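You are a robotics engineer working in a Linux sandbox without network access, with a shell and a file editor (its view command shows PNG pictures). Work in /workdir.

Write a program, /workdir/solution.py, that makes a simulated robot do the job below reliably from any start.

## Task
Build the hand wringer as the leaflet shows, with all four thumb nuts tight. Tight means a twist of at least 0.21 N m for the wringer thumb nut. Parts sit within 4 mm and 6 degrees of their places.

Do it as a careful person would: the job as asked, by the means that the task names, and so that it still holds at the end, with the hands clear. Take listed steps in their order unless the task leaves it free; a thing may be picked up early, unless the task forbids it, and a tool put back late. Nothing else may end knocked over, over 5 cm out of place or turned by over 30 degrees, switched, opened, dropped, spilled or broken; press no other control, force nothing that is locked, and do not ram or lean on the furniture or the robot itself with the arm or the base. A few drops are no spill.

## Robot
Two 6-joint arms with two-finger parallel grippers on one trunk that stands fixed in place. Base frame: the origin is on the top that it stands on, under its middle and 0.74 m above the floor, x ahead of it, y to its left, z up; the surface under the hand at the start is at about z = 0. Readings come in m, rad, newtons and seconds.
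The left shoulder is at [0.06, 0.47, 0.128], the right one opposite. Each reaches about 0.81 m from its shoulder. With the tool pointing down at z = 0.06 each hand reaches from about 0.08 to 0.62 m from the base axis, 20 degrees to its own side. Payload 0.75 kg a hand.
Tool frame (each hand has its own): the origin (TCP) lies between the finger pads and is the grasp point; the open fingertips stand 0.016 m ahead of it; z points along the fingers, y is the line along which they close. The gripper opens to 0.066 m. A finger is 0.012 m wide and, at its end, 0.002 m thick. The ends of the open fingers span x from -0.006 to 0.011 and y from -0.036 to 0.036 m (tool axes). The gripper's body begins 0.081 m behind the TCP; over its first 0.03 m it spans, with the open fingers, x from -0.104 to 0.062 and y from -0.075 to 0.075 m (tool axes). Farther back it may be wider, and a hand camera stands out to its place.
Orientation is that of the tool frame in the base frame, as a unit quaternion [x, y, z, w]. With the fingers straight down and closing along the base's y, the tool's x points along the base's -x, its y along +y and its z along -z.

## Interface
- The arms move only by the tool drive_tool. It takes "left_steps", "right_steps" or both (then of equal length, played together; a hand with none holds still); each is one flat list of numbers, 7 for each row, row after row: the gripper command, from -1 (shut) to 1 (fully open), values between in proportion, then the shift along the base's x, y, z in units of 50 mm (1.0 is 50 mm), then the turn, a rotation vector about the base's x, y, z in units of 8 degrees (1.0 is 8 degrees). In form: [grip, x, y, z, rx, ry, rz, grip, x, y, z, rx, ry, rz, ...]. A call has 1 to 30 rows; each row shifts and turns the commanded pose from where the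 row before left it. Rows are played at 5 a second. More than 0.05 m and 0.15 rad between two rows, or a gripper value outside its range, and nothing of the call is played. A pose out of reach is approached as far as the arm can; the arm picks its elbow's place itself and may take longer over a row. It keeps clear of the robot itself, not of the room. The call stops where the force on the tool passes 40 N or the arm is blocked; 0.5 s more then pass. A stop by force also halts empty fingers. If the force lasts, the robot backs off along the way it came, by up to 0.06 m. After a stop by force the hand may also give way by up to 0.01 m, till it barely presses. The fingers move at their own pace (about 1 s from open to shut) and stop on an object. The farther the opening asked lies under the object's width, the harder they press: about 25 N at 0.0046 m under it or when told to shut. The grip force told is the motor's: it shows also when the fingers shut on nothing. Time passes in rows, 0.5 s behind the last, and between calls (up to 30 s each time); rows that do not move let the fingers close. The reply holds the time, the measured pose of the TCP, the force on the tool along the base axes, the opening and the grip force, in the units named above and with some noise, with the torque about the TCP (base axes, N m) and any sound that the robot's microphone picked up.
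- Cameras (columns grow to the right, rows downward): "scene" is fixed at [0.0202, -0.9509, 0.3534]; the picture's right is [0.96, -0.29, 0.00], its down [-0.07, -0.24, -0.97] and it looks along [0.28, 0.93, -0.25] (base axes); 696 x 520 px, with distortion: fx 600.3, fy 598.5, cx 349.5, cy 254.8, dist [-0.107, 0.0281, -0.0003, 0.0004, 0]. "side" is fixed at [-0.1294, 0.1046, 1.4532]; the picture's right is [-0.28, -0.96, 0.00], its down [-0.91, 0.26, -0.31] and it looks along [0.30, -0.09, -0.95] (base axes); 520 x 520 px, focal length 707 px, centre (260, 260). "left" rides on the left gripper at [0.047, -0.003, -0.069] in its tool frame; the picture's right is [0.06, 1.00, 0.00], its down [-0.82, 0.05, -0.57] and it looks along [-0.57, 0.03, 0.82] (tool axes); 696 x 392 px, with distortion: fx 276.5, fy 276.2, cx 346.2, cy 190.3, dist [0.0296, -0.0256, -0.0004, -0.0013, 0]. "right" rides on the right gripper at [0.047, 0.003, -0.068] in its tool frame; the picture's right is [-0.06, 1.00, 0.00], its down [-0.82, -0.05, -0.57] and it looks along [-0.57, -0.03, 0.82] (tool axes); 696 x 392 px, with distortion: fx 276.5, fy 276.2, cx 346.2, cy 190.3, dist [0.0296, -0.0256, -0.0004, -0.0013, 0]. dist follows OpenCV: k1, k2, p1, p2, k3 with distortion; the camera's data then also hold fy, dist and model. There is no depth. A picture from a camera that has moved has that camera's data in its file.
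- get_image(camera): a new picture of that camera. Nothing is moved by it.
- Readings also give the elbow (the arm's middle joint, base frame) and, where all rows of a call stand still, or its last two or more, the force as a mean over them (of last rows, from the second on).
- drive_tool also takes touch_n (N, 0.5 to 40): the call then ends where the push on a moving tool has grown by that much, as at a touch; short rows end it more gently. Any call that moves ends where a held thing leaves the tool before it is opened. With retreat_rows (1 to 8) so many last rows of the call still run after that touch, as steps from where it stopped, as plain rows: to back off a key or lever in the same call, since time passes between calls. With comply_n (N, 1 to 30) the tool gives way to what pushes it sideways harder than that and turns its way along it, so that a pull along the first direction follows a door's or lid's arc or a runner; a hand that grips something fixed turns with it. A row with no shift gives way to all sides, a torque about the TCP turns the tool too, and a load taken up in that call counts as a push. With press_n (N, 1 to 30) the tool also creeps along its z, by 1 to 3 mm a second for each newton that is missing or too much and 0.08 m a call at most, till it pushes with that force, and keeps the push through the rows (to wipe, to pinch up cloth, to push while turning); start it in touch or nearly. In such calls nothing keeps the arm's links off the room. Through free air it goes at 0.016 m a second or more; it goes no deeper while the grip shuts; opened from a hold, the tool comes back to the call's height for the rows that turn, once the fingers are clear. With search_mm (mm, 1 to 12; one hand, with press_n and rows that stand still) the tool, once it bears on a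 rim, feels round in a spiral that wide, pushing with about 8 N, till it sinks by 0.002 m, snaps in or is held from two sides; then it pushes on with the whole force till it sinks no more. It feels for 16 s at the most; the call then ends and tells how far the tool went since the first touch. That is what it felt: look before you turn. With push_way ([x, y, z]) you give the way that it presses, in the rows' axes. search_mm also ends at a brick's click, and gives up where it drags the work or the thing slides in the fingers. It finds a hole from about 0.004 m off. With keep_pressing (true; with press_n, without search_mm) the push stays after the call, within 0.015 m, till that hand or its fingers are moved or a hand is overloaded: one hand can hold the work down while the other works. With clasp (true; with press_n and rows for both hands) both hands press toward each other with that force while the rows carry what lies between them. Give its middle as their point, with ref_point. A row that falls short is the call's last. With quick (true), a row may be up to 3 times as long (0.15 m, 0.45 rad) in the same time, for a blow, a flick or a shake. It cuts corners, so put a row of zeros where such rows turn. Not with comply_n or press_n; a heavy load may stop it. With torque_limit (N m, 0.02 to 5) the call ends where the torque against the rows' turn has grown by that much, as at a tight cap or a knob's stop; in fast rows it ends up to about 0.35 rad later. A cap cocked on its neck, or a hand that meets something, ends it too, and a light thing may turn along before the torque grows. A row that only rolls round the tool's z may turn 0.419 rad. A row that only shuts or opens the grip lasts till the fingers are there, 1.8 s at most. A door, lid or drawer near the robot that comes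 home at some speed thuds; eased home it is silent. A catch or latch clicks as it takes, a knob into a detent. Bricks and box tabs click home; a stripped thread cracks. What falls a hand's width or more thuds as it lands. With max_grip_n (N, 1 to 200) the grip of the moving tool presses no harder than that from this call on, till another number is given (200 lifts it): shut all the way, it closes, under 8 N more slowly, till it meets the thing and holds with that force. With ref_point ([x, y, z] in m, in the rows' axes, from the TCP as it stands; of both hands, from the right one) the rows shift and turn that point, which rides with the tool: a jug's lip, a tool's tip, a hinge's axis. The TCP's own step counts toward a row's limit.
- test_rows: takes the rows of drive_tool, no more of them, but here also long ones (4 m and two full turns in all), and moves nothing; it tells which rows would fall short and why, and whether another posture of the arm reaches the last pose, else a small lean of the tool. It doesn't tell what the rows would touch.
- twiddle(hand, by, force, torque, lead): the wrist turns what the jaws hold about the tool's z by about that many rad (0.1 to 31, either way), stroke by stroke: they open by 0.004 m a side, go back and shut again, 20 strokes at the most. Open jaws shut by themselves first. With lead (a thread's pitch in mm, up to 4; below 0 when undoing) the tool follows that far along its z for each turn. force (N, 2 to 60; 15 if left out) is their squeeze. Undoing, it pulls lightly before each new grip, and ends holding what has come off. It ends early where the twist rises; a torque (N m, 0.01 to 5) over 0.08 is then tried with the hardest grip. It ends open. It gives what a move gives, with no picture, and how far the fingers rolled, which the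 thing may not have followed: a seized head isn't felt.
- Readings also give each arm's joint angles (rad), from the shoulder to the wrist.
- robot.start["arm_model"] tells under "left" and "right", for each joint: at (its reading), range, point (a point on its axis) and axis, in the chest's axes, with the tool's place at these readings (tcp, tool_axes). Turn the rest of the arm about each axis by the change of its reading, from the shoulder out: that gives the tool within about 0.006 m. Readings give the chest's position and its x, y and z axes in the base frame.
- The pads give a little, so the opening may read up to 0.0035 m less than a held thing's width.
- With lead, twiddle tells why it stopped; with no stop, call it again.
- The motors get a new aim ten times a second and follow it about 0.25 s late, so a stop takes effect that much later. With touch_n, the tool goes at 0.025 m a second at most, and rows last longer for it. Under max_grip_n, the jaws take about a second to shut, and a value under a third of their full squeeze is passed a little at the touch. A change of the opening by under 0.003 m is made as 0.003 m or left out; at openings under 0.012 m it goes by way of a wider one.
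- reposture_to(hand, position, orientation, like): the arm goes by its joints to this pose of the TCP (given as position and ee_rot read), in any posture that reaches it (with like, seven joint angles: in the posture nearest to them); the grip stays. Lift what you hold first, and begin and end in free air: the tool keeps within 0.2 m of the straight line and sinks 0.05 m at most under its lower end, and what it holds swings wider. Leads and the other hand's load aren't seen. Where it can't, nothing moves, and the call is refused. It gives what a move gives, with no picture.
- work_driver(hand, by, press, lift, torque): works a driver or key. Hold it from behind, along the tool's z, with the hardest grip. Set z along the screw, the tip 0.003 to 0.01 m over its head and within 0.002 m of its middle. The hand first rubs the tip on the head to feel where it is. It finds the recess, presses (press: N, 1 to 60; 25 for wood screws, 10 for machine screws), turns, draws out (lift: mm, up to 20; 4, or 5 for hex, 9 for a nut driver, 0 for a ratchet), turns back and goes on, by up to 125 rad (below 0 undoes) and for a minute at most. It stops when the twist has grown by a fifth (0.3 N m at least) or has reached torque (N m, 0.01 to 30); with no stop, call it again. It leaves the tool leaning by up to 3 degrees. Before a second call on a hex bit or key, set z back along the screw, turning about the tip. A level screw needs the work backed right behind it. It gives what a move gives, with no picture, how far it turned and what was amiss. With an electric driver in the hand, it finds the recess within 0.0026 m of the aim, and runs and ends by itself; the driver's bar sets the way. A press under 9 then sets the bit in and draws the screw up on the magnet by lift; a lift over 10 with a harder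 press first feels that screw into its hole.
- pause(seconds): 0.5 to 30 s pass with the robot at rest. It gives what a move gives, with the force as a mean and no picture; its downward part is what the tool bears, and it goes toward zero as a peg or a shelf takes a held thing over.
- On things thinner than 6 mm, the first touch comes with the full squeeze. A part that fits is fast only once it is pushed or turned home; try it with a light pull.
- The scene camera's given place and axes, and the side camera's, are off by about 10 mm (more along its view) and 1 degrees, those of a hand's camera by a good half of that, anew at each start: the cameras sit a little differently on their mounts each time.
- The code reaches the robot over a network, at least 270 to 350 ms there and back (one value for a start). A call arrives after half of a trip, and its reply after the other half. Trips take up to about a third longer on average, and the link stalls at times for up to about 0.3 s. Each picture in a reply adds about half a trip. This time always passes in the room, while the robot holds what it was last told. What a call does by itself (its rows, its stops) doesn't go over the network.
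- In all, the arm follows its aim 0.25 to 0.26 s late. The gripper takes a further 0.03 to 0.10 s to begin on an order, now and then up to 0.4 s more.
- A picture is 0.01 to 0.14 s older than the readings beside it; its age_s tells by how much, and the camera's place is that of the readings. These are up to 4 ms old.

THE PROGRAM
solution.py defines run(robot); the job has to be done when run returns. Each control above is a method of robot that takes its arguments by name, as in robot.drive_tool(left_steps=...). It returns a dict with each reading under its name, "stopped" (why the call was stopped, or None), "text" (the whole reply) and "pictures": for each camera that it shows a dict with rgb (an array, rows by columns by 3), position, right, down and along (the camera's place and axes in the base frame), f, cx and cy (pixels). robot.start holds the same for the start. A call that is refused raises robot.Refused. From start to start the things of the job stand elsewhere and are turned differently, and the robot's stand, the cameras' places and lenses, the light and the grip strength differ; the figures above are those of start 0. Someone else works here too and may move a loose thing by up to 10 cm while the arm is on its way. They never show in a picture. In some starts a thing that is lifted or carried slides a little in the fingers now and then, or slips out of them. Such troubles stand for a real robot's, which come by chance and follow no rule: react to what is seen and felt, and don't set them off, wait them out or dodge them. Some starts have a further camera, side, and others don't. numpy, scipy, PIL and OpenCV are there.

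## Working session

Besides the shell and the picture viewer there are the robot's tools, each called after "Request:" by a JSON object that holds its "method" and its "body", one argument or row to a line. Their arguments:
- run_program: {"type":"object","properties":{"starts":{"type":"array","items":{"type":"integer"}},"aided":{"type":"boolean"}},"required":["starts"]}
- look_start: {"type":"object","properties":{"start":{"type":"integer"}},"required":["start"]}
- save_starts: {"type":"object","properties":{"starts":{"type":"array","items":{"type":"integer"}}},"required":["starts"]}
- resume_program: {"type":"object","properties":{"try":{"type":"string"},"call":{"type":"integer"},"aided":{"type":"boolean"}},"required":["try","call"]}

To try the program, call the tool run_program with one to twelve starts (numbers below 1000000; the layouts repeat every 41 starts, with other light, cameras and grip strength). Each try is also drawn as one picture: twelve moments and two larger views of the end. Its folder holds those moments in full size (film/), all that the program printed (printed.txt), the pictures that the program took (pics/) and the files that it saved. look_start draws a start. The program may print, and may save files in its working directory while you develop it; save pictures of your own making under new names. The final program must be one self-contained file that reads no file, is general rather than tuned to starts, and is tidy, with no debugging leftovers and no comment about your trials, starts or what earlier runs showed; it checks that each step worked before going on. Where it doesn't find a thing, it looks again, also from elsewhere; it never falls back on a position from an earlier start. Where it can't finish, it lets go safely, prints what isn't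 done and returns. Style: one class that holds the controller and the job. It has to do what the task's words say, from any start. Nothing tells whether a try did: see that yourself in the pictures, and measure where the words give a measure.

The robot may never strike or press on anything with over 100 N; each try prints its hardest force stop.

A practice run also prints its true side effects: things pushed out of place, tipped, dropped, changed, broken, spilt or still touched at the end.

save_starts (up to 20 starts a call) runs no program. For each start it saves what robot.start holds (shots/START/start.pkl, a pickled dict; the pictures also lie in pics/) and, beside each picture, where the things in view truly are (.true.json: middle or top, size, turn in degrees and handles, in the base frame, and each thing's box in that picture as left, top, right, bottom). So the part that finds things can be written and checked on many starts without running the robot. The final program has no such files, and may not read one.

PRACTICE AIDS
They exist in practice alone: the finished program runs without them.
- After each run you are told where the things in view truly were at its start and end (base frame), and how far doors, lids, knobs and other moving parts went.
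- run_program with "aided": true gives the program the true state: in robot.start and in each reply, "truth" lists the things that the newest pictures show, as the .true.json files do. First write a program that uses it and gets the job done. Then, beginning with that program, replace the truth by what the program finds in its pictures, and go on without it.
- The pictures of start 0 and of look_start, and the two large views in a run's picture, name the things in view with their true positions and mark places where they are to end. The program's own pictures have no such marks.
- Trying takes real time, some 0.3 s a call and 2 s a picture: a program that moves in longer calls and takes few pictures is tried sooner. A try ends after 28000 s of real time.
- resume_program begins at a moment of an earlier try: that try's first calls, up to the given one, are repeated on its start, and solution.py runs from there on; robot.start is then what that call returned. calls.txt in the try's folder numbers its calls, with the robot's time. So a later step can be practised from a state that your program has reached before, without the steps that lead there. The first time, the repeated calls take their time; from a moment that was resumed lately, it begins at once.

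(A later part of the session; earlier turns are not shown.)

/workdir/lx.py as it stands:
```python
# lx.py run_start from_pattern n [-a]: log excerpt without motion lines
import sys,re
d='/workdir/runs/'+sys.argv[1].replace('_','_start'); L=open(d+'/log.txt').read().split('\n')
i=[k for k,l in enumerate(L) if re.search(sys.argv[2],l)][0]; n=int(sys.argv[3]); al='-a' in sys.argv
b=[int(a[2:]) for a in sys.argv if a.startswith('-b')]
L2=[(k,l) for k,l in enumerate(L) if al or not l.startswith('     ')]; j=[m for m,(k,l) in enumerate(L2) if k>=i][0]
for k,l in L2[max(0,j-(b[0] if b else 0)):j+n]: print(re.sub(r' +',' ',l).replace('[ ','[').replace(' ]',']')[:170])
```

```bash
cd /workdir && sed -n 401,807p src/y_job.py
```

```text
        arm.held = Record(part=part, shape=part.shape, pose=nudged(meant, lying * (1, 0, 1, 0, 1, 0)), taken_at=self.tool(arm))
        if not -5 * MM < arm.width - width < 3 * MM:
            raise Setback(f'the fingers did not close on the {part.kind.name} as they should')

    def is_holding(self, arm):
        self.set_opening(arm, 0)
        return arm.width > 1 * MM

    def check_grip(self, arm):
        """Measures how the part sits in the fingers; gives the view."""
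        held, kind, view = arm.held, arm.held.part.kind, self.snap(arm)
        fit = fit_held(view, kind, self.tool(arm), held.pose, [Record(shape=STATION, pose=self.base)])
        if fit.support < (0.25 if kind.is_large else 0.4) or arm.width < 1 * MM:
            raise Setback(f'the {kind.name} is not in the fingers as it should be')
        held.pose = aligned(kind, inverse(self.tool(arm)) @ fit.pose, held.pose)
        return view

    def deliver(self, arm, goals):
        """Brings the held part to the nearest goal that its grip allows; tells whether that was its place."""
        room, grasp = self.room(), Record(pose=inverse(arm.held.pose), width=arm.width + 2 * MM)
        best = (np.inf, None, None)
        for moves, goal in enumerate(goals):
            cost, index = make_approach(arm, room, goal, [grasp], 2.5 * MM).best_with(0)
            best = min(best, (cost + RELAY_COST * moves, goal, goal.poses[index]), key=lambda each: each[0])
            if best[0] < RELAY_COST * (moves + 2):
                break
        cost, goal, target = best
        if cost == np.inf:
            raise Setback(f'the {arm.held.part.kind.name} cannot be put anywhere with this grip')
        with self.working_at(self.tool_for(arm, target)):
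            (self.seat if goal.is_final else self.put_down)(arm, target, goal.way)
        return goal.is_final

    def tool_for(self, arm, pose):
        return pose @ inverse(arm.held.pose)

    def let_go(self, arm, way=()):
        """Opens the fingers a little and draws the hand back, or out along a way; the part is noted where it was let go."""
        part, tool = arm.held.part, self.tool(arm)
        part.pose = tool @ arm.held.pose
        self.set_opening(arm, min(arm.width + 2 * PLACE_GAP + 2 * MM, FULL_OPENING), max_grip_n=200)
        arm.held = None
        self.glide(arm, [shifted(tool, offset) for offset in way[::-1]] or backed_off(tool, PLACE_BACK), 8 * MM)
        return part

    def put_down(self, arm, target, way):
        self.travel_to(arm, self.tool_for(arm, shifted(target, way[0])))
        self.check_grip(arm)
        self.settle(arm, self.tool_for(arm, shifted(target, 7 * MM * Z)), 14 * MM * Z, 2 * MM)
        self.bring(arm, shifted(target, -1 * MM * Z), TOUCH_PACE, trust=0)
        self.leave(arm)

    def leave(self, arm):
        """Lets go of a loose part and looks how it lies; it is forgotten if it is not there."""
        part = self.let_go(arm)
        part.pose = grounded(self.station, part.shape, part.pose)
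        self.examine(self.look_closely(part, arm) if part.kind.is_large else self.snap(arm), part, 0.015)

    def base_in(self, view, shape, covers, least_support=0.28):
        """The pose of the wringer's base as a view has it, which allows for what is left of that hand's errors."""
        fit = fit_pose(view, shape, self.base, firmness(2, 0.25), covers, 5)
        if fit.support < least_support:
            self.may_have_shifted = True
            raise Setback('the base of the wringer does not show where it was')
        return fit.pose

    def take_aim(self, arm, hover):
        """Holds the part near a pose, where the camera sees past it; the base's pose as it is seen from there."""
        tool, room, bodies = self.tool_for(arm, hover), self.room(), hand_bodies(arm.width, arm.held)
        poses = [pose for pose in sighting_poses(arm, tool, self.base, self.fitted(), hover[:3, 3] - 0.02 * Z)
                 if readings_for(arm, pose)[1] > 0 and clearance(room, bodies, pose) > 8 * MM]
        self.travel(arm, [readings_for(arm, pose)[0] for pose in poses[:3] + [tool]])
        view = self.check_grip(arm)
        return self.base_in(view, STATION, self.fitted() + placed_on(self.tool(arm), [arm.held]))

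    def bring(self, arm, poses, pace=NEAR_PACE, trust=0.5):
        self.glide(arm, self.tool_for(arm, poses), pace, trust)

    def line_up(self, arm, place, way):
        """Brings the held part just over its place; gives that place as this hand finds it."""
        target = self.take_aim(arm, shifted(place, way[0])) @ inverse(self.base) @ place
        if readings_for(arm, self.tool_for(arm, shifted(target, np.r_[way, [0 * Z]])))[1].min() < -0.08:
            raise Setback(f'the {arm.held.part.kind.name} has shifted too far in the fingers')
        self.travel_to(arm, self.tool_for(arm, shifted(target, way[0])))
        if arm.held.part.kind.ledge:
            self.bring(arm, shifted(target, way))
        self.settle(arm, self.tool_for(arm, shifted(target, way[-1])), 12 * MM * Z)
        return target

    def seat(self, arm, place, way):
        """Lowers the held part into its place, and starts afresh where it catches or does not sit right."""
        part = arm.held.part
        for reach in (3.5 * MM, 5 * MM, 6 * MM):
            target = self.line_up(arm, place, way)
            try:
                is_down = self.tip_in(arm, target, reach) if part.kind.ledge else self.slip_on(arm, target, way[-1][2])
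            except Setback:
                if self.is_holding(arm):
                    self.lift_off(arm, target, way)
                    raise
                is_down = True
            if is_down and self.release(arm, place, way):
                return
            self.lift_off(arm, target, way)
        self.may_have_shifted = True
        raise Setback(f'the {part.kind.name} does not go into its place')

    def lift_off(self, arm, target, way):
        """Takes the held part back out along its way in, without turning it."""
        self.glide(arm, shifted(self.tool(arm), way[::-1] - Z * (self.tool(arm) @ arm.held.pose - target)[2, 3]), 7 * MM)

    def release(self, arm, place, way):
        """Lets go of a part in its place and tells whether it sits right; if not, it is gripped again."""
        held, part, tool, width = arm.held, arm.held.part, self.tool(arm), arm.width
        self.let_go(arm, way)
        part.pose, part.is_fitted, opening = place, True, arm.opening
        if self.is_in_place(arm, part):
            return True
        part.is_fitted = False
        if width > 1 * MM:
            arm.opening = opening
            self.travel_to(arm, shifted(tool, way[0]))
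            self.glide(arm, shifted(tool, np.r_[way, [0 * Z]]), 5 * MM, trust=0)
            self.set_opening(arm, 0, max_grip_n=part.kind.squeeze)
            arm.held = held
            if arm.width > width - 3 * MM:
                return False
            self.let_go(arm, way)
        self.forget(part)
        raise Setback(f'the {part.kind.name} has not stayed in its place')

    def shows_in_place(self, view, part):
        view.pose = self.base @ inverse(self.base_in(view, STATION, self.fitted(), 0)) @ view.pose
        covers = [Record(shape=STATION, pose=self.base)] + [each for each in self.fitted() if each is not part]
        fit = fit_pose(view, part.shape, part.pose, firmness((2, 2, 1.5), 1), covers, 5)
        is_seen = fit.share > 0.08 and fit.support > (0.33 if part.kind.is_large else 0.46)
        return is_seen and gap_between(fit.pose, part.pose)[0] < 3.8 * MM

    def is_in_place(self, arm, part):
        """Looks whether a part that has been let go sits where it belongs, if need be from a second side."""
        return (not part.kind.is_large and self.shows_in_place(self.snap(arm), part)
                or self.shows_in_place(self.look_closely(part, arm), part))

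    def heights(self, arm, pose):
        """How far the corners of the held part lie above where a pose would have them."""
        held, now = arm.held, self.tool(arm) @ arm.held.pose
        return (carry(now, held.shape.corners) - carry(aligned(held.part.kind, pose, now), held.shape.corners))[:, 2]

    def feel_about(self, arm, pose):
        """Rubs the held part round in a small spiral, so that its bores find the rods."""
        angles = np.arange(1, 25) * np.pi / 4
        spiral = np.c_[np.cos(angles), np.sin(angles), 0 * angles] * np.linspace(1, 3.5, 24)[:, None] * MM
        self.follow(arm, readings_for(arm, shifted(self.tool_for(arm, pose), np.r_[spiral, [0 * Z]]))[0], trust=0)

    def tip_in(self, arm, target, reach):
        """Gets a part between the pedestals: one end first, which is slid home against its side, then the other."""
        def ways(side):
            steps = [(1, 7, 3), (1, 0, 3), (-1, -0.5, 3), (-0.85, -5, 0), (0, -7, 0)]
            return self.tool_for(arm, np.array([nudged(target, np.r_[0, side * y * reach, ledge + z * MM, np.radians(side * slant), 0, 0])
                                                for y, z, slant in steps]))

        room, bodies, ledge = self.room(), hand_bodies(arm.width), arm.held.part.kind.ledge
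        self.glide(arm, max(ways(1), ways(-1), key=lambda tools: min(clearance(room, bodies, each) for each in tools)), 2 * MM, trust=0)
        for level in np.linspace(ledge - 7 * MM, -1.5 * MM, int(ledge / 0.03) + 2)[1:]:
            self.bring(arm, shifted(target, level * Z), 5 * MM, trust=0)
            self.check_grip(arm)
            if self.heights(arm, shifted(target, max(level, 0) * Z)).max() > 5.5 * MM + ledge / 12:
                return False
        return True

    def sinks_to(self, arm, pose, pace):
        """Lowers the held part to a pose; tells whether the hand has followed, if need be after feeling about."""
        self.bring(arm, pose, pace, trust=0)
        if self.heights(arm, pose).mean() > 5.5 * MM and not arm.held.part.kind.squash:
            self.feel_about(arm, pose)
        return self.heights(arm, pose).mean() < 6.5 * MM

    def enter(self, arm, over):
        """Gets the rods under the held part into its bores, if need be by trying a little to each side; gives how deep.

        A soft part may slide in the fingers when it catches, so it has to show twice that it goes along."""
        depths = np.array([16, 22] if arm.held.part.kind.squash else [16]) * MM
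        for offset in AIM_OFFSETS:
            if offset.any():
                self.lift_off(arm, over, np.array([4 * MM * Z]))
                self.check_grip(arm)
                self.settle(arm, self.tool_for(arm, shifted(over, offset)), 8 * MM * Z)
            for inside in shifted(over, offset - depths[:, None] * Z):
                if not self.sinks_to(arm, inside, TOUCH_PACE):
                    break
                self.check_grip(arm)
                if self.heights(arm, inside).max() > 7 * MM:
                    break
            else:
                return depths[-1]
        return 0

    def slip_on(self, arm, target, height):
        """Lowers the held part over the rods in stages and presses it down; tells whether it has got there.

        A bearing block keeps to the outer side of its play, so as to pass the roller's shoulder."""
        depth = self.enter(arm, shifted(target, height * Z))
        outward = 1.3 * MM * Y * np.sign((target - self.base)[1, 3]) * any(arm.held.part.kind is each for each in (TALL_BLOCK, SHORT_BLOCK))
        levels = np.linspace(height - depth, -3 * MM, int(height / 0.026) + 2)[1:]
        if not depth or not all(self.sinks_to(arm, shifted(target, outward + level * Z), 5 * MM) for level in levels):
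            return False
        self.check_grip(arm)
        return self.heights(arm, target).mean() < 4 * MM

    def transfer(self, parts, goals):
        """Moves one of some parts toward a goal; tells whether it is then in its place."""
        plan = self.choose(parts, goals)
        if plan.cost == np.inf:
            raise OutOfReach(f'no hand can get at a {parts[0].kind.name}')
        with self.working_at(plan.part.pose @ plan.grasp):
            self.pick(plan)
        return self.deliver(plan.arm, goals)

    def advance(self, parts, goals):
        """The same, or else something that makes it possible next time."""
        try:
            return self.transfer(parts, goals)
        except OutOfReach as setback:
            self.note(setback)
            self.make_room_for(min(parts, key=lambda part: part.leeway))

    def places_aside(self, part):
        """The goals for a part that is in the way: poses on the open mat from which it can get to its place."""
        return Replay(islice(self.goals_for(part.kind, part.kind.places[-1]), 1, None))

    def make_room_for(self, part):
        """Looks again at a part that no hand can get at; moves a neighbour away, or else allows tighter grasps."""
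        if self.examine(self.look_closely(part), part, 0.02):
            gaps = [(distance_to(each.shape, carry(inverse(each.pose) @ part.pose, part.shape.corners)).min(), index)
                    for index, each in enumerate(self.parts) if not each.is_fitted and each is not part]
            neighbours = [self.parts[index] for gap, index in sorted(gaps) if gap < 0.07]
            part.leeway = min(part.leeway + 1.5 * MM, 4.5 * MM)
            for each in neighbours:
                if self.picking_cost(each) < np.inf:
                    return self.transfer([each], self.places_aside(each))

    def picking_cost(self, part, *extra):
        return min(picking_cost(arm, self.room(*extra), part) for arm in self.arms)

    def clear_the_wheel(self):
        """Moves away those parts that no hand could get at once the drive roller's wheel hangs over them."""
        wheel = Record(shape=DRIVE_ROLLER.shape, pose=self.base @ DRIVE_ROLLER.places[0])
        for _ in range(6):
            self.attempt(self.survey, LEAFLET_ORDER)
            near = [part for part in self.parts if gap_between(part.pose, shifted(wheel.pose, -0.13 * Y))[0] < 0.13]
            shut_in = [part for part in near if not part.is_fitted and self.picking_cost(part, wheel) > 1.8]
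            if not shut_in:
                return
            part = min(shut_in, key=self.picking_cost)
            self.attempt(self.advance, [part], self.places_aside(part))

    def install(self, kind, place):
        """Gets a part of this kind into a place, by way of the mat where one move will not do."""
        def step(tries):
            if not self.loose(kind) or tries == 4:
                self.survey([kind])
            if not self.loose(kind):
                raise Setback(f'there is no {kind.name} to be seen')
            return self.advance(self.loose(kind), Replay(self.goals_for(kind, place)))

        if not any(self.attempt(step, tries) for tries in range(12)):
            raise Setback(f'the {kind.name} could not be fitted')

    def attempt(self, action, *arguments):
        """Does something; after a setback the hands are freed and it gives None."""
        try:
            self.recover()
            return action(*arguments)
        except (Setback, ArithmeticError, ValueError) as setback:
            self.note(setback)

    def note(self, setback):
        print(setback)

    def recover(self):
        """Frees the hands after a setback: what one still holds is put back, and what it has lost is looked for afresh."""
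        for arm in self.arms:
            if arm.held:
                if not self.is_holding(arm):
                    self.forget(self.let_go(arm))
                    continue
                pose = shifted(arm.held.taken_at, 2 * MM * Z)
                if gap_between(self.tool(arm), pose)[0] > LIFT:
                    self.travel_to(arm, shifted(pose, LIFT * Z))
                self.glide(arm, pose, 5 * MM, trust=0)
                self.leave(arm)
        if self.may_have_shifted and self.base is not None:
            self.may_have_shifted = False
            self.locate_base()

    # ------------------------------------------------------------ the thumb nuts

    @contextmanager
    def fingers_round(self, nut, level):
        """Keeps open fingers round a nut as if it were at a level; gives the arm and the joint angles of its stroke."""
        arm = self.arms[int(nut.pose[1, 3] < self.base[1, 3])]
        tools = turning_stroke(arm, make_room(self.things(nut), self.station), frame((*nut.pose[:2, 3], MAT_TOP + level * MM)))
        if len(tools) < 3:
            raise Setback('there is no room to turn a thumb nut')
        self.make_way_for(arm)
        arm.opening = NUT_OPENING
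        self.travel_to(arm, shifted(tools[len(tools) // 2], LIFT * Z))
        tools = self.base_in(self.snap(arm), *self.built()) @ inverse(self.base) @ tools
        self.follow(arm, readings_for(arm, shifted(tools[len(tools) // 2::-1], LIFT * Z))[0])
        self.settle(arm, shifted(tools[0], 22 * MM * Z), 12 * MM * Z, 1 * MM)
        try:
            self.glide(arm, tools[0], 4 * MM, trust=0)
            yield arm, readings_for(arm, tools)[0]
        finally:
            self.set_opening(arm, NUT_OPENING)
            self.glide(arm, shifted(self.tool(arm), LIFT * Z))

    def wind(self, arm, stroke, torque, slowness=1):
        """Turns a nut through one stroke and goes back with open fingers, unless the twist grows to a torque; tells if it did."""
        path = np.concatenate([np.linspace(a, b, slowness + 1)[1:] for a, b in zip(stroke, stroke[1:])])
        try:
            self.follow(arm, path, trust=0, opening=0, torque_limit=torque, max_grip_n=200)
            is_stopped = False
        except Twisted:
            self.follow(arm, [stroke[np.linalg.norm(stroke - arm.joints, axis=1).argmin()]], trust=0)
            is_stopped = True
        if not 23 * MM < arm.width < 30 * MM:
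            raise Setback('the fingers did not close on a thumb nut as they should')
        if not is_stopped:
            raised = readings_for(arm, shifted(true_tool(arm, stroke[::-1]), 4 * MM * Z))[0]
            self.follow(arm, [*raised, stroke[0]], opening=NUT_OPENING)
            if gap_between(self.tool(arm), true_tool(arm, stroke[0]))[0] > 6 * MM:
                raise Setback('the fingers have strayed from a thumb nut')
        return is_stopped

    def spin_down(self, nut):
        """Runs a nut most of its way down with the fingertips, which pass over the yoke's bar and so have long strokes."""
        with self.fingers_round(nut, NUT_ABOVE_BAR) as (arm, stroke):
            while nut.turned < FREE_RUN and not self.wind(arm, stroke, SNUG_TORQUE):
                nut.turned += STROKE_STEP * (len(stroke) - 1)

    def tighten(self, nut):
        """Turns a nut with a deep grip till the twist stops the hand. It is tight if that comes at once at the next visit.

        That visit begins with a firmer pull, in which weak fingers slip."""
        with self.fingers_round(nut, NUT_TIGHT) as (arm, stroke):
            count = int(LAST_RUN / (STROKE_STEP * (len(stroke) - 1)))
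            pulls = [(FIRM_TORQUE, 2), (TIGHT_TORQUE, 2)] * nut.is_snug + [(SNUG_TORQUE, 1)] * count
            stopped_in = next((index for index, pull in enumerate(pulls) if self.wind(arm, stroke, *pull)), np.inf)
        nut.pose = frame((*nut.pose[:2, 3], MAT_TOP + NUT_TIGHT * MM))
        nut.is_tight = nut.is_snug and stopped_in < 2 and self.is_in_place(arm, nut)
        nut.is_snug = True

    def tighten_nuts(self):
        """Runs all four nuts down, then goes round them till each has shown that it is tight."""
        nuts = [part for part in self.fitted() if part.kind is NUT]
        for nut in nuts:
            nut.turned, nut.is_snug = 0, False
            for _ in range(2):
                if nut.turned < FREE_RUN / 2:
                    self.attempt(self.spin_down, nut)
        for _ in range(5):
            nuts.reverse()
            for nut in nuts:
                if not nut.is_tight:
                    self.attempt(self.tighten, nut)

    # ------------------------------------------------------------ the whole job

    def assemble(self):
        """Puts all parts into their places, in the leaflet's order."""
        for _ in range(3):
            if self.station is None:
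                self.attempt(self.calibrate_hands)
        if self.station is None:
            raise Setback('the hands could not find their bearings')
        self.attempt(self.survey, LEAFLET_ORDER)
        for kind in LEAFLET_ORDER:
            if kind is DRIVE_ROLLER:
                self.clear_the_wheel()
            for place in kind.places:
                self.install(kind, place)

    def stand_clear(self, arm):
        self.travel(arm, [arm.home])
        return True

    def report(self):
        undone = [f'{kind.name}: {len(kind.places) - count} not fitted' for kind in LEAFLET_ORDER
                  if (count := sum(part.kind is kind for part in self.fitted())) < len(kind.places)]
        if (count := sum(part.is_tight for part in self.parts)) < len(NUT.places):
            undone.append(f'{NUT.name}: {len(NUT.places) - count} not shown to be tight')
        print('Not done: ' + '; '.join(undone) if undone else 'The wringer is built and its four thumb nuts are tight.')

    def build(self):
        try:
            self.assemble()
            self.tighten_nuts()
        except Setback as setback:
            self.note(setback)
        for arm in sorted(self.arms, key=lambda each: -abs(each.joints - each.home)[:3].max()):
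            any(self.attempt(self.stand_clear, arm) for _ in range(3))
        self.report()


def run(robot):
    Wringer(robot).build()
```

```bash
cd /workdir && python lx.py 020_24 'inplace|lowered|entry|aim v' 14; ls runs/020_start24 | grep -v view | head -40; cat src/h_parts.py
```

```text
 aim v29 [0.9 -0.3 -0.4] [0.1 0.2 -0.] lean 8 off [-48.7 16. 19.9]
 entry [-0.1 -0.7 1.9] [0.4 -0.1 0.1]
 grip v30r 0.56 share 0.33 [-0. 0.1 -0.2] [0.2 -0. -0.] T[-3.3 3.5 -0.8] t1
 grip v31r 0.44 share 0.33 [-0. -0. -0.2] [-0.2 -0.3 -0.3] T[-3.1 3.7 1.] t2
 lowered True [1.9 0.7 2.7] [0.5 0.1 -0.1]
 inplace v32 True 0.47 share 0.99 [1.7 0.1 1.3] [-0.1 0.3 -0.4] T[-0.4 4.2 1.9] t3
STATE drive0 call 80 t 230 cpu 76
 plan drive roller left cost 1.47 [331.4 286.9 52.4] up [0.07 -0.02 1.] lean 17 w40 cpu 0.1
 examine v33 drive roller True 0.68 [0.2 0.2 -1.9] [0.1 -0. -0.]
 confirm v34 drive roller True 0.45 [0. 0. 0.] [0. 0. 0.]
 grip v35l 0.64 share 0.64 [-0. 0.4 -0.9] [-0. 0.5 -0.1] T[-3.6 2.5 -0.7] t11
 grip v36l 0.63 share 0.64 same T[-3.5 3.4 0.1] t37
 aim v36 [-0.2 1.3 -0.2] [0. -0.1 0.] lean 33 off [-0.8 -2.3 -5.4]
 entry [1.4 -0.6 3.2] [-0.3 -0.3 0.]
calls.txt
film
film.png
fits.pkl
log.txt
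pics
printed.txt
solution.py
state_cal.pkl
state_drip0.pkl
state_drive0.pkl
state_end.pkl
state_nuts.pkl
state_pressure0.pkl
state_rubber0.pkl
state_rubber1.pkl
state_rubber2.pkl
state_rubber3.pkl
state_short0.pkl
state_short1.pkl
state_tall0.pkl
state_tall1.pkl
state_thumb0.pkl
state_thumb1.pkl
state_thumb2.pkl
state_thumb3.pkl
state_yoke0.pkl
# ---------------------------------------------------------------- the wringer and its parts (mm)
# The station's frame lies on the mat under the middle of the wringer's base: x to the rear, y along the rollers.

ROD_X, ROD_Y, ROD_TOP = 28.0, 98.4, 166.4
ROD_PLACES = [(x, y) for y in (ROD_Y, -ROD_Y) for x in (ROD_X, -ROD_X)]
PLATE_TOP, PEDESTAL_TOP = 14.6, 55.8
NUT_LOOSE, NUT_TIGHT, NUT_ABOVE_BAR = 162.0, 154.3, 163.0
CRADLE_SEAT = 36 * MM
PAD = np.array([3, 0, 9]) * MM
FULL_OPENING = 66 * MM


def bearing_block(y, bottom, top, lower_notch, upper_notch):
    return [(-40, -5.8, y - 10, y + 10, bottom, top), (5.8, 40, y - 10, y + 10, bottom, top),
            (-5.8, 5.8, y - 10, y + 10, bottom + lower_notch, top - upper_notch)]


def bores(places, levels, radius=4.6):
    return [((x, y, level), radius) for x, y in places for level in levels]


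STATION = make_shape(
    [(-60, 60, -121.3, 121.3, 0, PLATE_TOP), (-63.8, -60, -50.2, 50.2, 5.5, PLATE_TOP),
     (-47.3, -44.9, -59.8, 59.8, PLATE_TOP, 17.2), (44.9, 47.3, -59.8, 59.8, PLATE_TOP, 17.2),
     *bearing_block(ROD_Y, PLATE_TOP, PEDESTAL_TOP, 0, 5.6), *bearing_block(-ROD_Y, PLATE_TOP, PEDESTAL_TOP, 0, 5.6)],
    [((x, y, (PEDESTAL_TOP + 165) / 2), 2, 3.9, 165 - PEDESTAL_TOP) for x, y in ROD_PLACES],
    rings=bores(ROD_PLACES, [145.3], 3.9) + bores(ROD_PLACES, [ROD_TOP], 2.95), spacing=5)
MAT = make_shape([(-235, 100, -430, 430, -9, 0)], spacing=10)
FIXTURES = make_shape([(x - 17, x + 17, y - 7, y + 7, 0, 44) for x in (-180, -100) for y in (194, 386)],
                      [((-100, -200 - 55 * k, 4), 2, 4, 8) for k in range(4)], spacing=4)
LEAFLET = make_shape([(0, 5, -215, 215, 0, 310)], spacing=30)
LEAFLET_POSE = frame((0.105, 0, -MAT_TOP), turn(Y * np.radians(29.5)))
ROBOT_FEET = make_shape([], [((0, 0, 250), 2, 60, 500)] + [((60, y, z), 2, radius, length) for y in (470, -470)
                                                           for z, radius, length in ((70, 90, 140), (110, 112, 100))], spacing=30)
WALLS = make_shape([(0, 700, 660, 665, 0, 500), (0, 700, -665, -660, 0, 500), (700, 705, -660, 660, 0, 500)], spacing=50)
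UNSEEN_CLUTTER = make_shape([(150, 700, -600, 600, 185, 195), (580, 590, -600, 600, 195, 330)], spacing=50)

FINGER = [(-3, 11.5, 0, 4, 10, 16), (-6, 12.5, 0, 7.5, 3, 10), (-9, 14, 0, 12, -7, 3), (-14, 17, 1, 18, -20, -7),
          (-21, 22, 3, 23, -36, -20), (-27, 27, 4, 27, -79, -36)]
PALM = make_shape([(-23, 23, -76, 76, -102, -79), (23, 64, -14, 14, -102, -80), (40, 64, -14, 14, -80, -66),
                   (-104, -60, -22, 22, -135, -104), (-112, -23, -22, 22, -150, -114), (-35, 35, -35, 35, -220, -102)], spacing=50)
FOREARM = make_shape([], [((0, 0, -140), 2, 40, 340)], spacing=50)


@cache
def fingers_at(width_mm):
    return make_shape([(x0, x1, *sorted((side * (y0 + width_mm / 2), side * (y1 + width_mm / 2))), z0, z1)
                       for x0, x1, y0, y1, z0, z1 in FINGER for side in (-1, 1)], spacing=50)


def spins(axis, count, flip=None):
    """Turns about an axis in equal steps; with flip, each also after a half turn about that second axis."""
    turns = [turn(axis * 2 * np.pi * k / count) for k in range(count)]
    return frame(axes=np.array(turns + ([] if flip is None else [each @ turn(flip * np.pi) for each in turns])))


def grasps_about(closing, approach, width, points, pitches, shallower=(0,), cost=0.0):
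    """Grasps across a width: pads on one of the points (or short of it), the approach pitched about the closing line."""
    found = []
    for point, pitch, short, side in product(np.array(points, float), pitches, shallower, (1, -1)):
        z = turn(closing * np.radians(pitch)) @ approach
        axes = np.c_[np.cross(side * closing, z), side * closing, z]
        found.append(Record(pose=frame((point - short * z) * MM - axes @ PAD, axes), width=width * MM,
                            cost=cost + 0.1 * short + np.linalg.norm(point - points[0]) / 40))
    return found


def distinct(rotations, symmetries):
    """Those rotations of a part that differ by more than one of its symmetries."""
    kept = []
    for each in rotations:
        if not kept or np.einsum('aij,bij->ab', np.array(kept), each @ symmetries[:, :3, :3]).max() < 2.97:
            kept.append(each)
    return np.array(kept)


def make_kind(name, shape, colour, symmetries, grasps, places, way_in, squeeze=200, rests=(Z,), leans=(), mass=0.03,
              mark=None, usual=None, ledge=0, squash=0.0):
    """A kind of part. Its rests and leans are directions in it that may point up; its way in leads to its places.

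    Its ledge is how deep it goes in between the pedestals, and its squash the share by which the fingers flatten it."""
    def turned(ups, step):
        return distinct([yawed(yaw) @ (swing(up, Z) if up @ Z > -0.9 else turn(X * np.pi))
                         for up in ups for yaw in range(0, 360, step)], symmetries)

    return Record(name=name, shape=shape, colour=colour, symmetries=symmetries, grasps=grasps, squeeze=squeeze, mass=mass,
                  places=frame(np.array(places) * MM), way_in=np.array(way_in) * MM, rests=turned(rests, 30),
                  attitudes=turned(rests + leans, 15 if radius_of(shape) > 0.03 else 30), mark=mark, usual=usual,
                  rest_ups=np.concatenate([symmetries[:, :3, :3] @ up for up in rests]),
                  is_large=radius_of(shape) > 0.06, ledge=ledge * MM, squash=squash,
                  spin=unit(rotvec_of(symmetries[1])) if len(symmetries) > 4 else None)


def over_rods(bottom):
    return [(0, 0, ROD_TOP - bottom + 18), (0, 0, ROD_TOP - bottom + 6)]


NEAR_UPRIGHT = (0, 7.5, -7.5, 15, -15, 22.5, -22.5, 30, -30, 37.5, -37.5, 45, -45)
ALL_ROUND = NEAR_UPRIGHT + tuple(range(60, 301, 15))
ROLLER = [((0, 0, 0), 1, 19.9, 138.6), ((0, 0, 0), 1, 9, 174)]
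WHEEL = ((0, -132, 0), 1, 28.5, 12)
BLOCK_BORES = [(-ROD_X, 0), (ROD_X, 0)]

PAN = make_kind(
    'drip pan',
    make_shape([(-41.6, 41.6, -85.1, 85.1, -8.5, -7), (-41.6, -40.2, -85.1, 85.1, -7, 6.9), (40.2, 41.6, -85.1, 85.1, -7, 6.9),
                (-40.2, 40.2, -85.1, -83.7, -7, 6.9), (-40.2, 40.2, 83.7, 85.1, -7, 6.9)],
               [((x, 0, 6.9), 1, 1.6, 168) for x in (-40.9, 40.9)] + [((0, y, 6.9), 0, 1.6, 81) for y in (-84.4, 84.4)], spacing=4),
    'white', spins(Z, 2), grasps_about(X, -Z, 3, [(41, y, 4.5) for y in (0, 8, -8, 16, -16, 24, -24)], np.arange(-24, 25, 4)),
    [(0, 0, PLATE_TOP + 8.5)], [(-105, 0, 58), (0, 0, 58), (0, 0, 51)], ledge=PEDESTAL_TOP - PLATE_TOP)
DRIVE_ROLLER = make_kind(
    'drive roller', make_shape([], ROLLER + [((0, -10, 0), 1, 5, 244), WHEEL], spacing=4),
    'cream and red', spins(Y, 24), grasps_about(X, -Z, 40, [(0, -26, -2)], NEAR_UPRIGHT),
    [(0, 0, 55.2)], [(0, 0, 132), (0, 0, 17)], ledge=7.5, mark=(make_shape([], [WHEEL]), 'red'), usual=(-0.1, 0.29, 0.04))
TALL_BLOCK = make_kind(
    'tall bearing block', make_shape(bearing_block(0, -20.3, 20.3, 5.5, 5.5), [], bores(BLOCK_BORES, (-20.3, 20.3))),
    'tan', spins(Z, 2, X),
    grasps_about(Y, -Z, 20, [(0, 0, 0), (14, 0, 0), (-14, 0, 0)], NEAR_UPRIGHT + (60, -60, 75, -75, 90), (4, 8, 12))
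    + grasps_about(Y, -Z, 20, [(30, 0, 8), (-30, 0, 8)], (0, 15, -15, 30, -30, 45, -45, 60, -60), (0, 5), 0.9)
    + grasps_about(Z, -Y, 41, [(15, 0, 0), (-15, 0, 0)], NEAR_UPRIGHT + (60, -60, 75, -75, 90), (0, 4), 0.5),
    [(0, y, 76.3) for y in (ROD_Y, -ROD_Y)], over_rods(PEDESTAL_TOP), rests=(Z, X, Y))
PRESSURE_ROLLER = make_kind(
    'pressure roller', make_shape([], ROLLER + [((0, 0, 0), 1, 5, 224)], spacing=4),
    'cream', spins(Y, 24, Z), grasps_about(X, -Z, 40, [(0, 0, -2)], NEAR_UPRIGHT),
    [(0, 0, 96.3)], [(0, 0, 91), (0, 0, 17)], ledge=7.5, usual=(-0.18, 0.29, 0.04))
SHORT_BLOCK = make_kind(
    'short bearing block', make_shape(bearing_block(0, -9.8, 9.8, 5.4, 0), [], bores(BLOCK_BORES, (-9.8, 9.8))),
    'brown', spins(Z, 2),
    grasps_about(Y, -Z, 20, [(0, 0, 0), (14, 0, 0), (-14, 0, 0)], ALL_ROUND, (1, 4, 7))
    + grasps_about(Y, -Z, 20, [(30, 0, 0), (-30, 0, 0)], (0, 15, -15, 30, -30, 45, -45, 60, -60), (1, 4), 0.9)
    + grasps_about(Z, -Y, 20, [(15, 0, 0), (-15, 0, 0)], range(0, 360, 15), (1, 4), 0.5),
    [(0, y, 106.8) for y in (ROD_Y, -ROD_Y)], over_rods(96.8), rests=(Z, X, Y, -Z))
BUFFER = make_kind(
    'rubber buffer', make_shape([], [((0, 0, 0), 2, 8.9, 17.6), ((0, 0, 0), 2, 4.6, 19.6)], bores([(0, 0)], (-9.8, 9.8)), spacing=2),
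    'red', spins(Z, 24, X), grasps_about(Y, -Z, 18, [(0, 0, 0)], NEAR_UPRIGHT + (60, -60, 75, -75, 90), (1, 3, 5)),
    [(x, y, 126.8) for x, y in ROD_PLACES], over_rods(116.8), squeeze=5.0, squash=0.055, rests=(Z, X), leans=(unit(X + 1.5 * Z),))
YOKE = make_kind(
    'yoke', make_shape([(-40, 40, 85.6, 111, -9.7, -0.3), (-40, 40, -111, -85.6, -9.7, -0.3), (-14.8, 14.8, -85.6, 85.6, -9.2, 9.2)], [],
                       bores(ROD_PLACES, (-9.7, -0.3)), spacing=4),
    'green', spins(Z, 2), grasps_about(X, -Z, 30, [(0, 0, 0), (0, 12, 0), (0, -12, 0)], NEAR_UPRIGHT, (1, 4)),
    [(0, 0, 146.8)], over_rods(136.8))
NUT = make_kind(
    'thumb nut', make_shape([], [((0, 0, 2), 2, 13.5, 11), ((0, 0, -5.5), 2, 8, 4)],
                            bores([(0, 0)], (-7.5, 7.5), 4.25), spacing=2),
    'brass', spins(Z, 24), grasps_about(Y, -Z, 27.5, [(0, 0, 2)], ALL_ROUND, (0, 2, 4)),
    [(x, y, NUT_LOOSE) for x, y in ROD_PLACES], over_rods(NUT_LOOSE - 7.5), rests=(Z, X, -Z),
    leans=(unit(X + 2 * Z), unit(X + 0.8 * Z)))
LEAFLET_ORDER = (PAN, DRIVE_ROLLER, TALL_BLOCK, PRESSURE_ROLLER, SHORT_BLOCK, BUFFER, YOKE, NUT)
```

```bash
cd /workdir && cat > w9.py <<'E'
import sys,glob,pickle,numpy as np
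for d in sorted(glob.glob('runs/%s_start*'%sys.argv[1])):
    last={}
    for f in sorted(glob.glob(d+'/view*.pkl')):
        v=pickle.load(open(f,'rb'))
        fitted={k for k,P,ft in v['parts'] if ft}
        for t in v['truth'] or []:
            c=np.array(t['centre'])*1e3
            if abs(c[0]-424)<45 and c[2]>25:
                key=t['name']+('%+d'%np.sign(c[1]-np.round(v['station'][1,3]*1e3)) if 'block' in t['name'] else '')
                if 'buffer' in key or 'nut' in key: continue
                last[key]=(c,t.get('tilt'),t.get('yaw'))
    if 'wringer yoke' not in last: print(d,'no yoke'); continue
    o=last['wringer yoke'][0]*(1,1,0)
    print(d[5:],' '.join('%s(%.1f %.1f %.1f t%s)'%(k.split()[0][:4],*(c-o),t) for k,(c,t,y) in sorted(last.items())))
E
python w9.py 020; python w9.py 019; python w9.py 018
```

```text
020_start11 drip(2.0 1.0 32.0 t0) driv(1.0 -13.0 64.0 t31) pres(1.0 0.0 105.0 t11) shor(1.0 99.0 116.0 t0) shor(1.0 -97.0 116.0 t0) tall(0.0 99.0 85.0 t0) tall(1.0 -97.0 85.0 t0) wrin(0.0 0.0 156.0 t0)
runs/019_start19 no yokeTraceback (most recent call last):
  File "/workdir/w9.py", line 10, in <module>
    key=t['name']+('%+d'%np.sign(c[1]-np.round(v['station'][1,3]*1e3)) if 'block' in t['name'] else '')
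                                               ~~~~~~~~~~~~^^^^^
TypeError: 'NoneType' object is not subscriptable
Traceback (most recent call last):
  File "/workdir/w9.py", line 10, in <module>
    key=t['name']+('%+d'%np.sign(c[1]-np.round(v['station'][1,3]*1e3)) if 'block' in t['name'] else '')
                                               ~~~~~~~~~~~~^^^^^
TypeError: 'NoneType' object is not subscriptable
```

```bash
cd /workdir && sed -i "s/        fitted={k/        if v['station'] is None: continue\n        fitted={k/" w9.py && python w9.py 020;  python w9.py 018
```

```text
020_start11 drip(2.0 1.0 32.0 t0) driv(1.0 -13.0 64.0 t31) pres(1.0 0.0 105.0 t11) shor(1.0 99.0 116.0 t0) shor(1.0 -97.0 116.0 t0) tall(0.0 99.0 85.0 t0) tall(1.0 -97.0 85.0 t0) wrin(0.0 0.0 156.0 t0)
020_start12 drip(0.0 2.0 32.0 t0) driv(0.0 -13.0 64.0 t11) pres(1.0 0.0 105.0 t11) shor(0.0 100.0 116.0 t0) shor(1.0 -98.0 116.0 t0) tall(1.0 99.0 85.0 t0) tall(1.0 -98.0 85.0 t0) wrin(0.0 0.0 156.0 t0)
020_start15 drip(-1.0 -3.0 32.0 t0) driv(1.0 -15.0 64.0 t34) pres(1.0 -2.0 105.0 t11) shor(1.0 97.0 116.0 t0) shor(1.0 -99.0 116.0 t0) tall(1.0 97.0 85.0 t0) tall(1.0 -99.0 85.0 t0) wrin(0.0 0.0 156.0 t0)
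020_start16 drip(2.0 2.0 32.0 t0) driv(1.0 -14.0 64.0 t11) pres(1.0 -1.0 105.0 t11) shor(1.0 98.0 116.0 t0) shor(1.0 -98.0 116.0 t0) tall(1.0 98.0 85.0 t0) tall(1.0 -99.0 85.0 t0) wrin(0.0 0.0 156.0 t0)
020_start17 drip(2.0 1.0 32.0 t0) driv(0.0 -13.0 64.0 t11) pres(1.0 0.0 105.0 t11) shor(1.0 99.0 116.0 t0) shor(0.0 -98.0 116.0 t0) tall(1.0 98.0 85.0 t0) tall(0.0 -98.0 85.0 t0) wrin(0.0 0.0 156.0 t0)
020_start22 drip(2.0 2.0 32.0 t0) driv(1.0 -14.0 64.0 t11) pres(2.0 -2.0 105.0 t11) shor(2.0 98.0 116.0 t0) shor(1.0 -99.0 116.0 t0) tall(1.0 98.0 85.0 t0) tall(1.0 -99.0 85.0 t0) wrin(0.0 0.0 156.0 t0)
020_start24 drip(2.0 0.0 34.0 t3) driv(0.0 -13.0 64.0 t34) pres(0.0 0.0 105.0 t11) shor(0.0 98.0 116.0 t0) shor(0.0 -99.0 116.0 t0) tall(0.0 98.0 85.0 t0) tall(0.0 -98.0 85.0 t0) wrin(0.0 0.0 156.0 t0)
020_start26 drip(1.0 1.0 32.0 t0) driv(0.0 -14.0 64.0 t11) pres(2.0 0.0 105.0 t11) shor(1.0 98.0 116.0 t0) shor(1.0 -98.0 116.0 t0) tall(1.0 98.0 85.0 t0) tall(1.0 -98.0 85.0 t0) wrin(0.0 0.0 156.0 t0)
020_start27 drip(1.0 -2.0 32.0 t0) driv(2.0 -15.0 64.0 t34) pres(2.0 -1.0 105.0 t11) shor(2.0 97.0 116.0 t0) shor(2.0 -99.0 116.0 t0) tall(2.0 98.0 85.0 t0) tall(2.0 -99.0 85.0 t0) wrin(0.0 0.0 156.0 t0)
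020_start28 drip(2.0 0.0 32.0 t0) driv(0.0 -11.0 64.0 t34) pres(0.0 0.0 105.0 t11) shor(1.0 99.0 116.0 t0) shor(-1.0 -97.0 116.0 t0) tall(0.0 99.0 85.0 t0) tall(-1.0 -97.0 85.0 t0) wrin(0.0 0.0 156.0 t0)
020_start29 drip(0.0 -1.0 32.0 t0) driv(1.0 -13.0 64.0 t34) pres(1.0 -1.0 105.0 t11) shor(1.0 99.0 116.0 t0) shor(1.0 -98.0 116.0 t0) tall(1.0 99.0 85.0 t0) tall(1.0 -98.0 85.0 t180) wrin(0.0 0.0 156.0 t0)
020_start30 drip(0.0 0.0 32.0 t0) driv(0.0 -13.0 64.0 t29) pres(-1.0 1.0 105.0 t11) shor(0.0 99.0 116.0 t0) shor(0.0 -97.0 116.0 t0) tall(-1.0 100.0 85.0 t0) tall(0.0 -98.0 85.0 t0) wrin(0.0 0.0 156.0 t0)
018_start13 drip(3.0 -1.0 32.0 t0) driv(2.0 -14.0 64.0 t34) pres(2.0 0.0 105.0 t11) shor(2.0 99.0 116.0 t0) shor(2.0 -98.0 116.0 t0) tall(2.0 98.0 85.0 t0) tall(2.0 -98.0 85.0 t0) wrin(0.0 0.0 156.0 t0)
018_start14 drip(1.0 0.0 32.0 t0) driv(1.0 -15.0 64.0 t34) pres(0.0 -2.0 105.0 t11) shor(-6.0 97.0 116.0 t0) shor(5.0 -100.0 116.0 t0) tall(-6.0 97.0 85.0 t0) tall(5.0 -100.0 85.0 t0) wrin(0.0 0.0 156.0 t0)
runs/018_start18 no yoke
018_start19 drip(0.0 1.0 32.0 t0) driv(0.0 -12.0 64.0 t34) pres(-1.0 2.0 105.0 t11) shor(-1.0 100.0 116.0 t0) shor(-1.0 -97.0 116.0 t0) tall(-1.0 99.0 85.0 t0) tall(-1.0 -98.0 85.0 t0) wrin(0.0 0.0 156.0 t0)
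runs/018_start2 no yoke
runs/018_start21 no yoke
018_start25 drip(3.0 -1.0 32.0 t0) driv(1.0 -13.0 64.0 t124) pres(1.0 -2.0 105.0 t11) shor(2.0 97.0 116.0 t0) shor(2.0 -99.0 116.0 t0) tall(2.0 98.0 85.0 t0) tall(2.0 -99.0 85.0 t180) wrin(0.0 0.0 156.0 t0)
018_start35 drip(2.0 2.0 32.0 t0) driv(0.0 -13.0 64.0 t11) pres(0.0 -1.0 105.0 t11) shor(1.0 97.0 116.0 t0) shor(0.0 -99.0 116.0 t0) tall(1.0 98.0 85.0 t0) tall(0.0 -99.0 85.0 t0) wrin(0.0 0.0 156.0 t0)
018_start4 drip(3.0 -1.0 32.0 t0) driv(2.0 -15.0 64.0 t34) pres(2.0 0.0 105.0 t11) shor(2.0 97.0 116.0 t0) shor(1.0 -99.0 116.0 t0) tall(1.0 97.0 85.0 t0) tall(1.0 -99.0 85.0 t0) wrin(0.0 0.0 156.0 t0)
018_start5 drip(3.0 2.0 34.0 t3) driv(1.0 -13.0 64.0 t27) pres(1.0 0.0 105.0 t11) shor(0.0 99.0 116.0 t0) shor(0.0 -97.0 116.0 t0) tall(0.0 99.0 85.0 t0) tall(0.0 -98.0 85.0 t0) wrin(0.0 0.0 156.0 t0)
018_start7 drip(0.0 0.0 32.0 t0) driv(0.0 -13.0 64.0 t11) pres(0.0 1.0 105.0 t11) shor(0.0 98.0 116.0 t0) shor(0.0 -98.0 116.0 t0) tall(1.0 98.0 85.0 t0) tall(0.0 -99.0 85.0 t0) wrin(0.0 0.0 156.0 t0)
018_start9 drip(2.0 -1.0 32.0 t0) driv(0.0 -13.0 64.0 t34) pres(0.0 0.0 105.0 t11) shor(0.0 98.0 116.0 t0) shor(0.0 -97.0 116.0 t0) tall(0.0 98.0 85.0 t0) tall(0.0 -98.0 85.0 t0) wrin(0.0 0.0 156.0 t0)
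```

```bash
cd /workdir && for d in runs/018_start* runs/020_start*; do echo -n "${d:5} "; awk '/STATE drip0/{f=1} /STATE drive0/{f=0} f' $d/log.txt | grep -E 'lowered|inplace|grip v' | tail -3 | sed 's/share [0-9.]* //; s/  */ /g' | tr '\n' '|' | cut -c1-230; echo; done
```

```text
018_start13  grip v25l 0.58 [ 0.1 -0.1 -2.1] [ 0.2 0.6 -0. ] T[-0.3 -2.9 -4. ] t1| lowered True [1.9 1. 3.3] [ 0.6 -0.1 0.1]| inplace v26 True 0.56 [ 1. -0.9 1.7] [ 1. -1.6 0.5] T[ 1.9 -1.8 -0.1] t0|

018_start14  grip v32l 0.66 [-0. 0. -0.1] [-0.2 -0.1 0. ] T[1.1 2. 1.4] t0| lowered True [ 0.4 1.3 -1.9] [-0.3 -0.1 0.2]| inplace v33 True 0.60 [ 0.3 -0.5 1.4] [ 0.3 -0.7 -0.1] T[ 2.8 2.5 -0.1] t0|

018_start18  grip v65r 0.58 same T[-3.9 5.8 -0.9] t0| lowered True [-1.5 -1. 2.4] [-0. 0.5 0.2]| inplace v66 True 0.54 [-0.4 0.1 0.8] [ 0.2 -0.5 0.2] T[-4.3 5.4 -0.1] t0|

018_start19  grip v30l 0.47 [ 0. 0. -0.1] [-0.4 0.2 -0.1] T[ 0.1 -4.5 -3.8] t0| lowered True [ 0.1 -0.5 3.2] [-0. -0.3 0.1]| inplace v31 True 0.64 [-0.1 0.2 1.5] [ 0.1 -0.3 0.2] T[ 0.7 -4.8 -0.1] t0|

018_start2  inplace v43 True 0.60 [0.6 0. 1.5] [ 0.5 -1.1 0.6] T[-7. -0.1 -0.1] t0| grip v45r 0.72 [-0. -0.3 -0.3] [-0. -0.3 0.2] T[-9.2 -1. -0.4] t0| grip v46r 0.70 [ 0.1 0.1 -0.3] [ 0.1 0.1 -0.1] T[-9.6 -1.3 -0.9] t1|

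018_start21  grip v26l 0.44 [-0. -0. -0.2] [-0.5 0.2 0.1] T[-5. 6.8 -1.6] t0| lowered True [-0. 0.7 1.7] [ 0. -0.7 0.4]| inplace v27 True 0.66 [-0.1 -0.8 0.4] [-0.5 -0.2 0.6] T[-4.7 7.7 -0.1] t0|

018_start25  grip v31r 0.57 [-0. -0.2 2.4] [-0.3 0. 0.1] T[-1.2 7.3 1.3] t0| lowered True [-0.1 -1.9 -1.9] [-0.2 0.2 -0. ]| inplace v32 True 0.59 [ 1.5 -0.5 0.2] [-0.2 -0.9 0.1] T[ 0.4 6.5 -0.1] t0|

018_start35  grip v30l 0.55 [0.1 0. 2.2] [-0.1 0.1 -0.2] T[-1.1 -0. 2.2] t0| lowered True [ 0.6 -0.3 -1.9] [-0.1 -0.4 0. ]| inplace v31 True 0.65 [1.2 1. 0.4] [-0.2 -0.2 0.3] T[ 0.8 0.7 -0.1] t0|

018_start4  grip v29r 0.40 [-0. -0.1 -0.1] [ 0.1 -0.2 0.1] T[-1.9 5.3 -2.7] t0| lowered True [ 1.1 -0.1 4. ] [ 0.8 -0.7 -0.1]| inplace v30 True 0.57 [1.4 0.5 0.5] [-0.3 -1.1 -0. ] T[ 1.1 4. -0.1] t0|

018_start5  grip v38r 0.41 [0. 0.3 0.3] [-0.2 0.3 0.2] T[-0.7 3.9 -2.4] t3| lowered True [ 1.7 -0.9 5.2] [ 0.1 -0.2 -0.3]| inplace v39 True 0.47 [ 1.9 1. -0.1] [-0.1 -0.2 -0.3] T[1.7 3.3 1.9] t3|

018_start7  grip v41l 0.54 [0.1 0.2 2.3] [0. 0.1 0.2] T[ 2. -0.5 2.9] t1| lowered True [-0.7 0.4 -1. ] [ 0.1 0.1 -0.2]| inplace v42 True 0.64 [-0.6 -0.2 0.7] [-0. -1.5 -0.1] T[ 1.8 1. -0.1] t0|

018_start9  grip v25l 0.35 [ 0. 0.2 -0.1] [-0.3 0.3 -0. ] T[ 2.1 -0.1 -3.9] t0| lowered True [ 0.4 -1.3 4.2] [-0.1 -0.3 0.1]| inplace v26 True 0.54 [0.9 0.4 1.2] [-0.4 -0.4 0.2] T[ 2.7 -0.9 -0.1] t0|

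020_start11  grip v26r 0.66 [ 0. 0. -0.5] [ 0.2 0.2 -0. ] T[ 2. -5.5 -2.1] t0| lowered True [ 0.6 -0.1 2.7] [-0.1 -0.1 -0.1]| inplace v27 True 0.53 [-1. -0. -0.1] [-0.1 0. 0. ] T[ 4.1 -6.8 -0.1] t0|

020_start12  grip v29l 0.46 same T[-2.7 -3.6 -0.5] t0| lowered True [0. 1.6 0.2] [0.1 0. 0.5]| inplace v30 True 0.59 [-0.4 1.1 0.1] [-0.2 -0. 0.7] T[-2.5 -2.5 -0.1] t0|

020_start15  grip v29r 0.46 [-0. -0. -0.2] [ 0.3 -0.4 0. ] T[ 5.3 0.3 -0.4] t0| lowered True [-1.1 0.5 1. ] [ 0.6 -0.2 0.3]| inplace v30 True 0.55 [-0.5 -0.8 -0.9] [-0.2 -0.5 0.2] T[ 4. 0.6 -0.1] t0|

020_start16  grip v35r 0.44 [0. 0.1 0.2] [0.1 0.3 0. ] T[-2.4 0. -0.7] t0| lowered True [ 0.1 -1.1 2.4] [-0.9 0.1 0.1]| inplace v36 True 0.58 [ 1.3 -1.4 0.7] [-0.1 -1.1 0. ] T[-0.7 -1.6 -0.1] t0|

020_start17  grip v26l 0.48 [0. 0.1 0.5] [-0.1 0. -0. ] T[-1.8 -0.8 -3. ] t0| lowered True [ 0.7 -0.4 2.3] [-0.2 -0.4 0.1]| inplace v27 True 0.51 [-0.1 0. -0.7] [-0.3 1. -0.2] T[-0.1 -1.3 -0.1] t0|

020_start22  grip v39r 0.51 same T[-3.4 1.5 -1.1] t0| lowered True [-0.2 0.9 1.7] [ 0.7 0. -0.1]| inplace v40 True 0.57 [ 0.2 -1. 2. ] [ 0.3 -0.4 0.2] T[-3.9 3.1 -0.1] t0|

020_start24  grip v31r 0.44 [-0. -0. -0.2] [-0.2 -0.3 -0.3] T[-3.1 3.7 1. ] t2| lowered True [1.9 0.7 2.7] [ 0.5 0.1 -0.1]| inplace v32 True 0.47 [1.7 0.1 1.3] [-0.1 0.3 -0.4] T[-0.4 4.2 1.9] t3|

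020_start26  grip v41r 0.52 [ 0. -0. 0.1] [ 0.2 -0. 0.1] T[-5.4 2.1 0.8] t1| lowered True [ 0.3 -0.2 2.9] [ 0.3 -0.2 -0.2]| inplace v42 True 0.61 [-0.6 0.5 0.9] [-0.1 -0.8 -0.2] T[-6.2 1.8 -0.1] t0|

020_start27  grip v53l 0.48 [ 0. -0. 0.2] [-0.2 -0. -0.1] T[-3.4 1.8 0.3] t0| lowered True [-0.5 -0.6 -1.3] [-0.2 -0.4 0.2]| inplace v54 True 0.62 [-0.7 0.1 1.9] [ 0.1 -0.1 0.4] T[-3.6 1.2 -0.1] t0|

020_start28  grip v25r 0.48 [0.2 0.2 1.8] [0.3 1.4 0.1] T[5.6 0. 1.5] t0| lowered True [ 0. -0.6 -0.3] [-1.5 -0.5 -0.3]| inplace v26 True 0.63 [1.4 0.1 0.9] [-0.3 -0.7 -0.1] T[ 6.5 -1. -0.1] t0|

020_start29  grip v29r 0.61 [-0. -0. 2.] [ 0.1 -0.1 0. ] T[-3.5 -0.7 2.3] t0| lowered True [-0.3 -0.3 -1.1] [ 0. -0.2 0.3]| inplace v30 True 0.60 [-1.2 -0.5 0.8] [-0.8 -1.2 -0. ] T[-2.5 -2.1 -0.1] t0|

020_start30  grip v30r 0.50 [-0. -0. -0.1] [ 0.1 0. -0. ] T[-1.3 -2.4 -1.6] t0| lowered True [ 0.7 -0.3 1.2] [ 0.1 -0.4 0.2]| inplace v31 True 0.60 [ 0.3 -0.6 0.6] [-0.6 -0.5 0.1] T[-0.7 -2.1 -0.1] t0|
```

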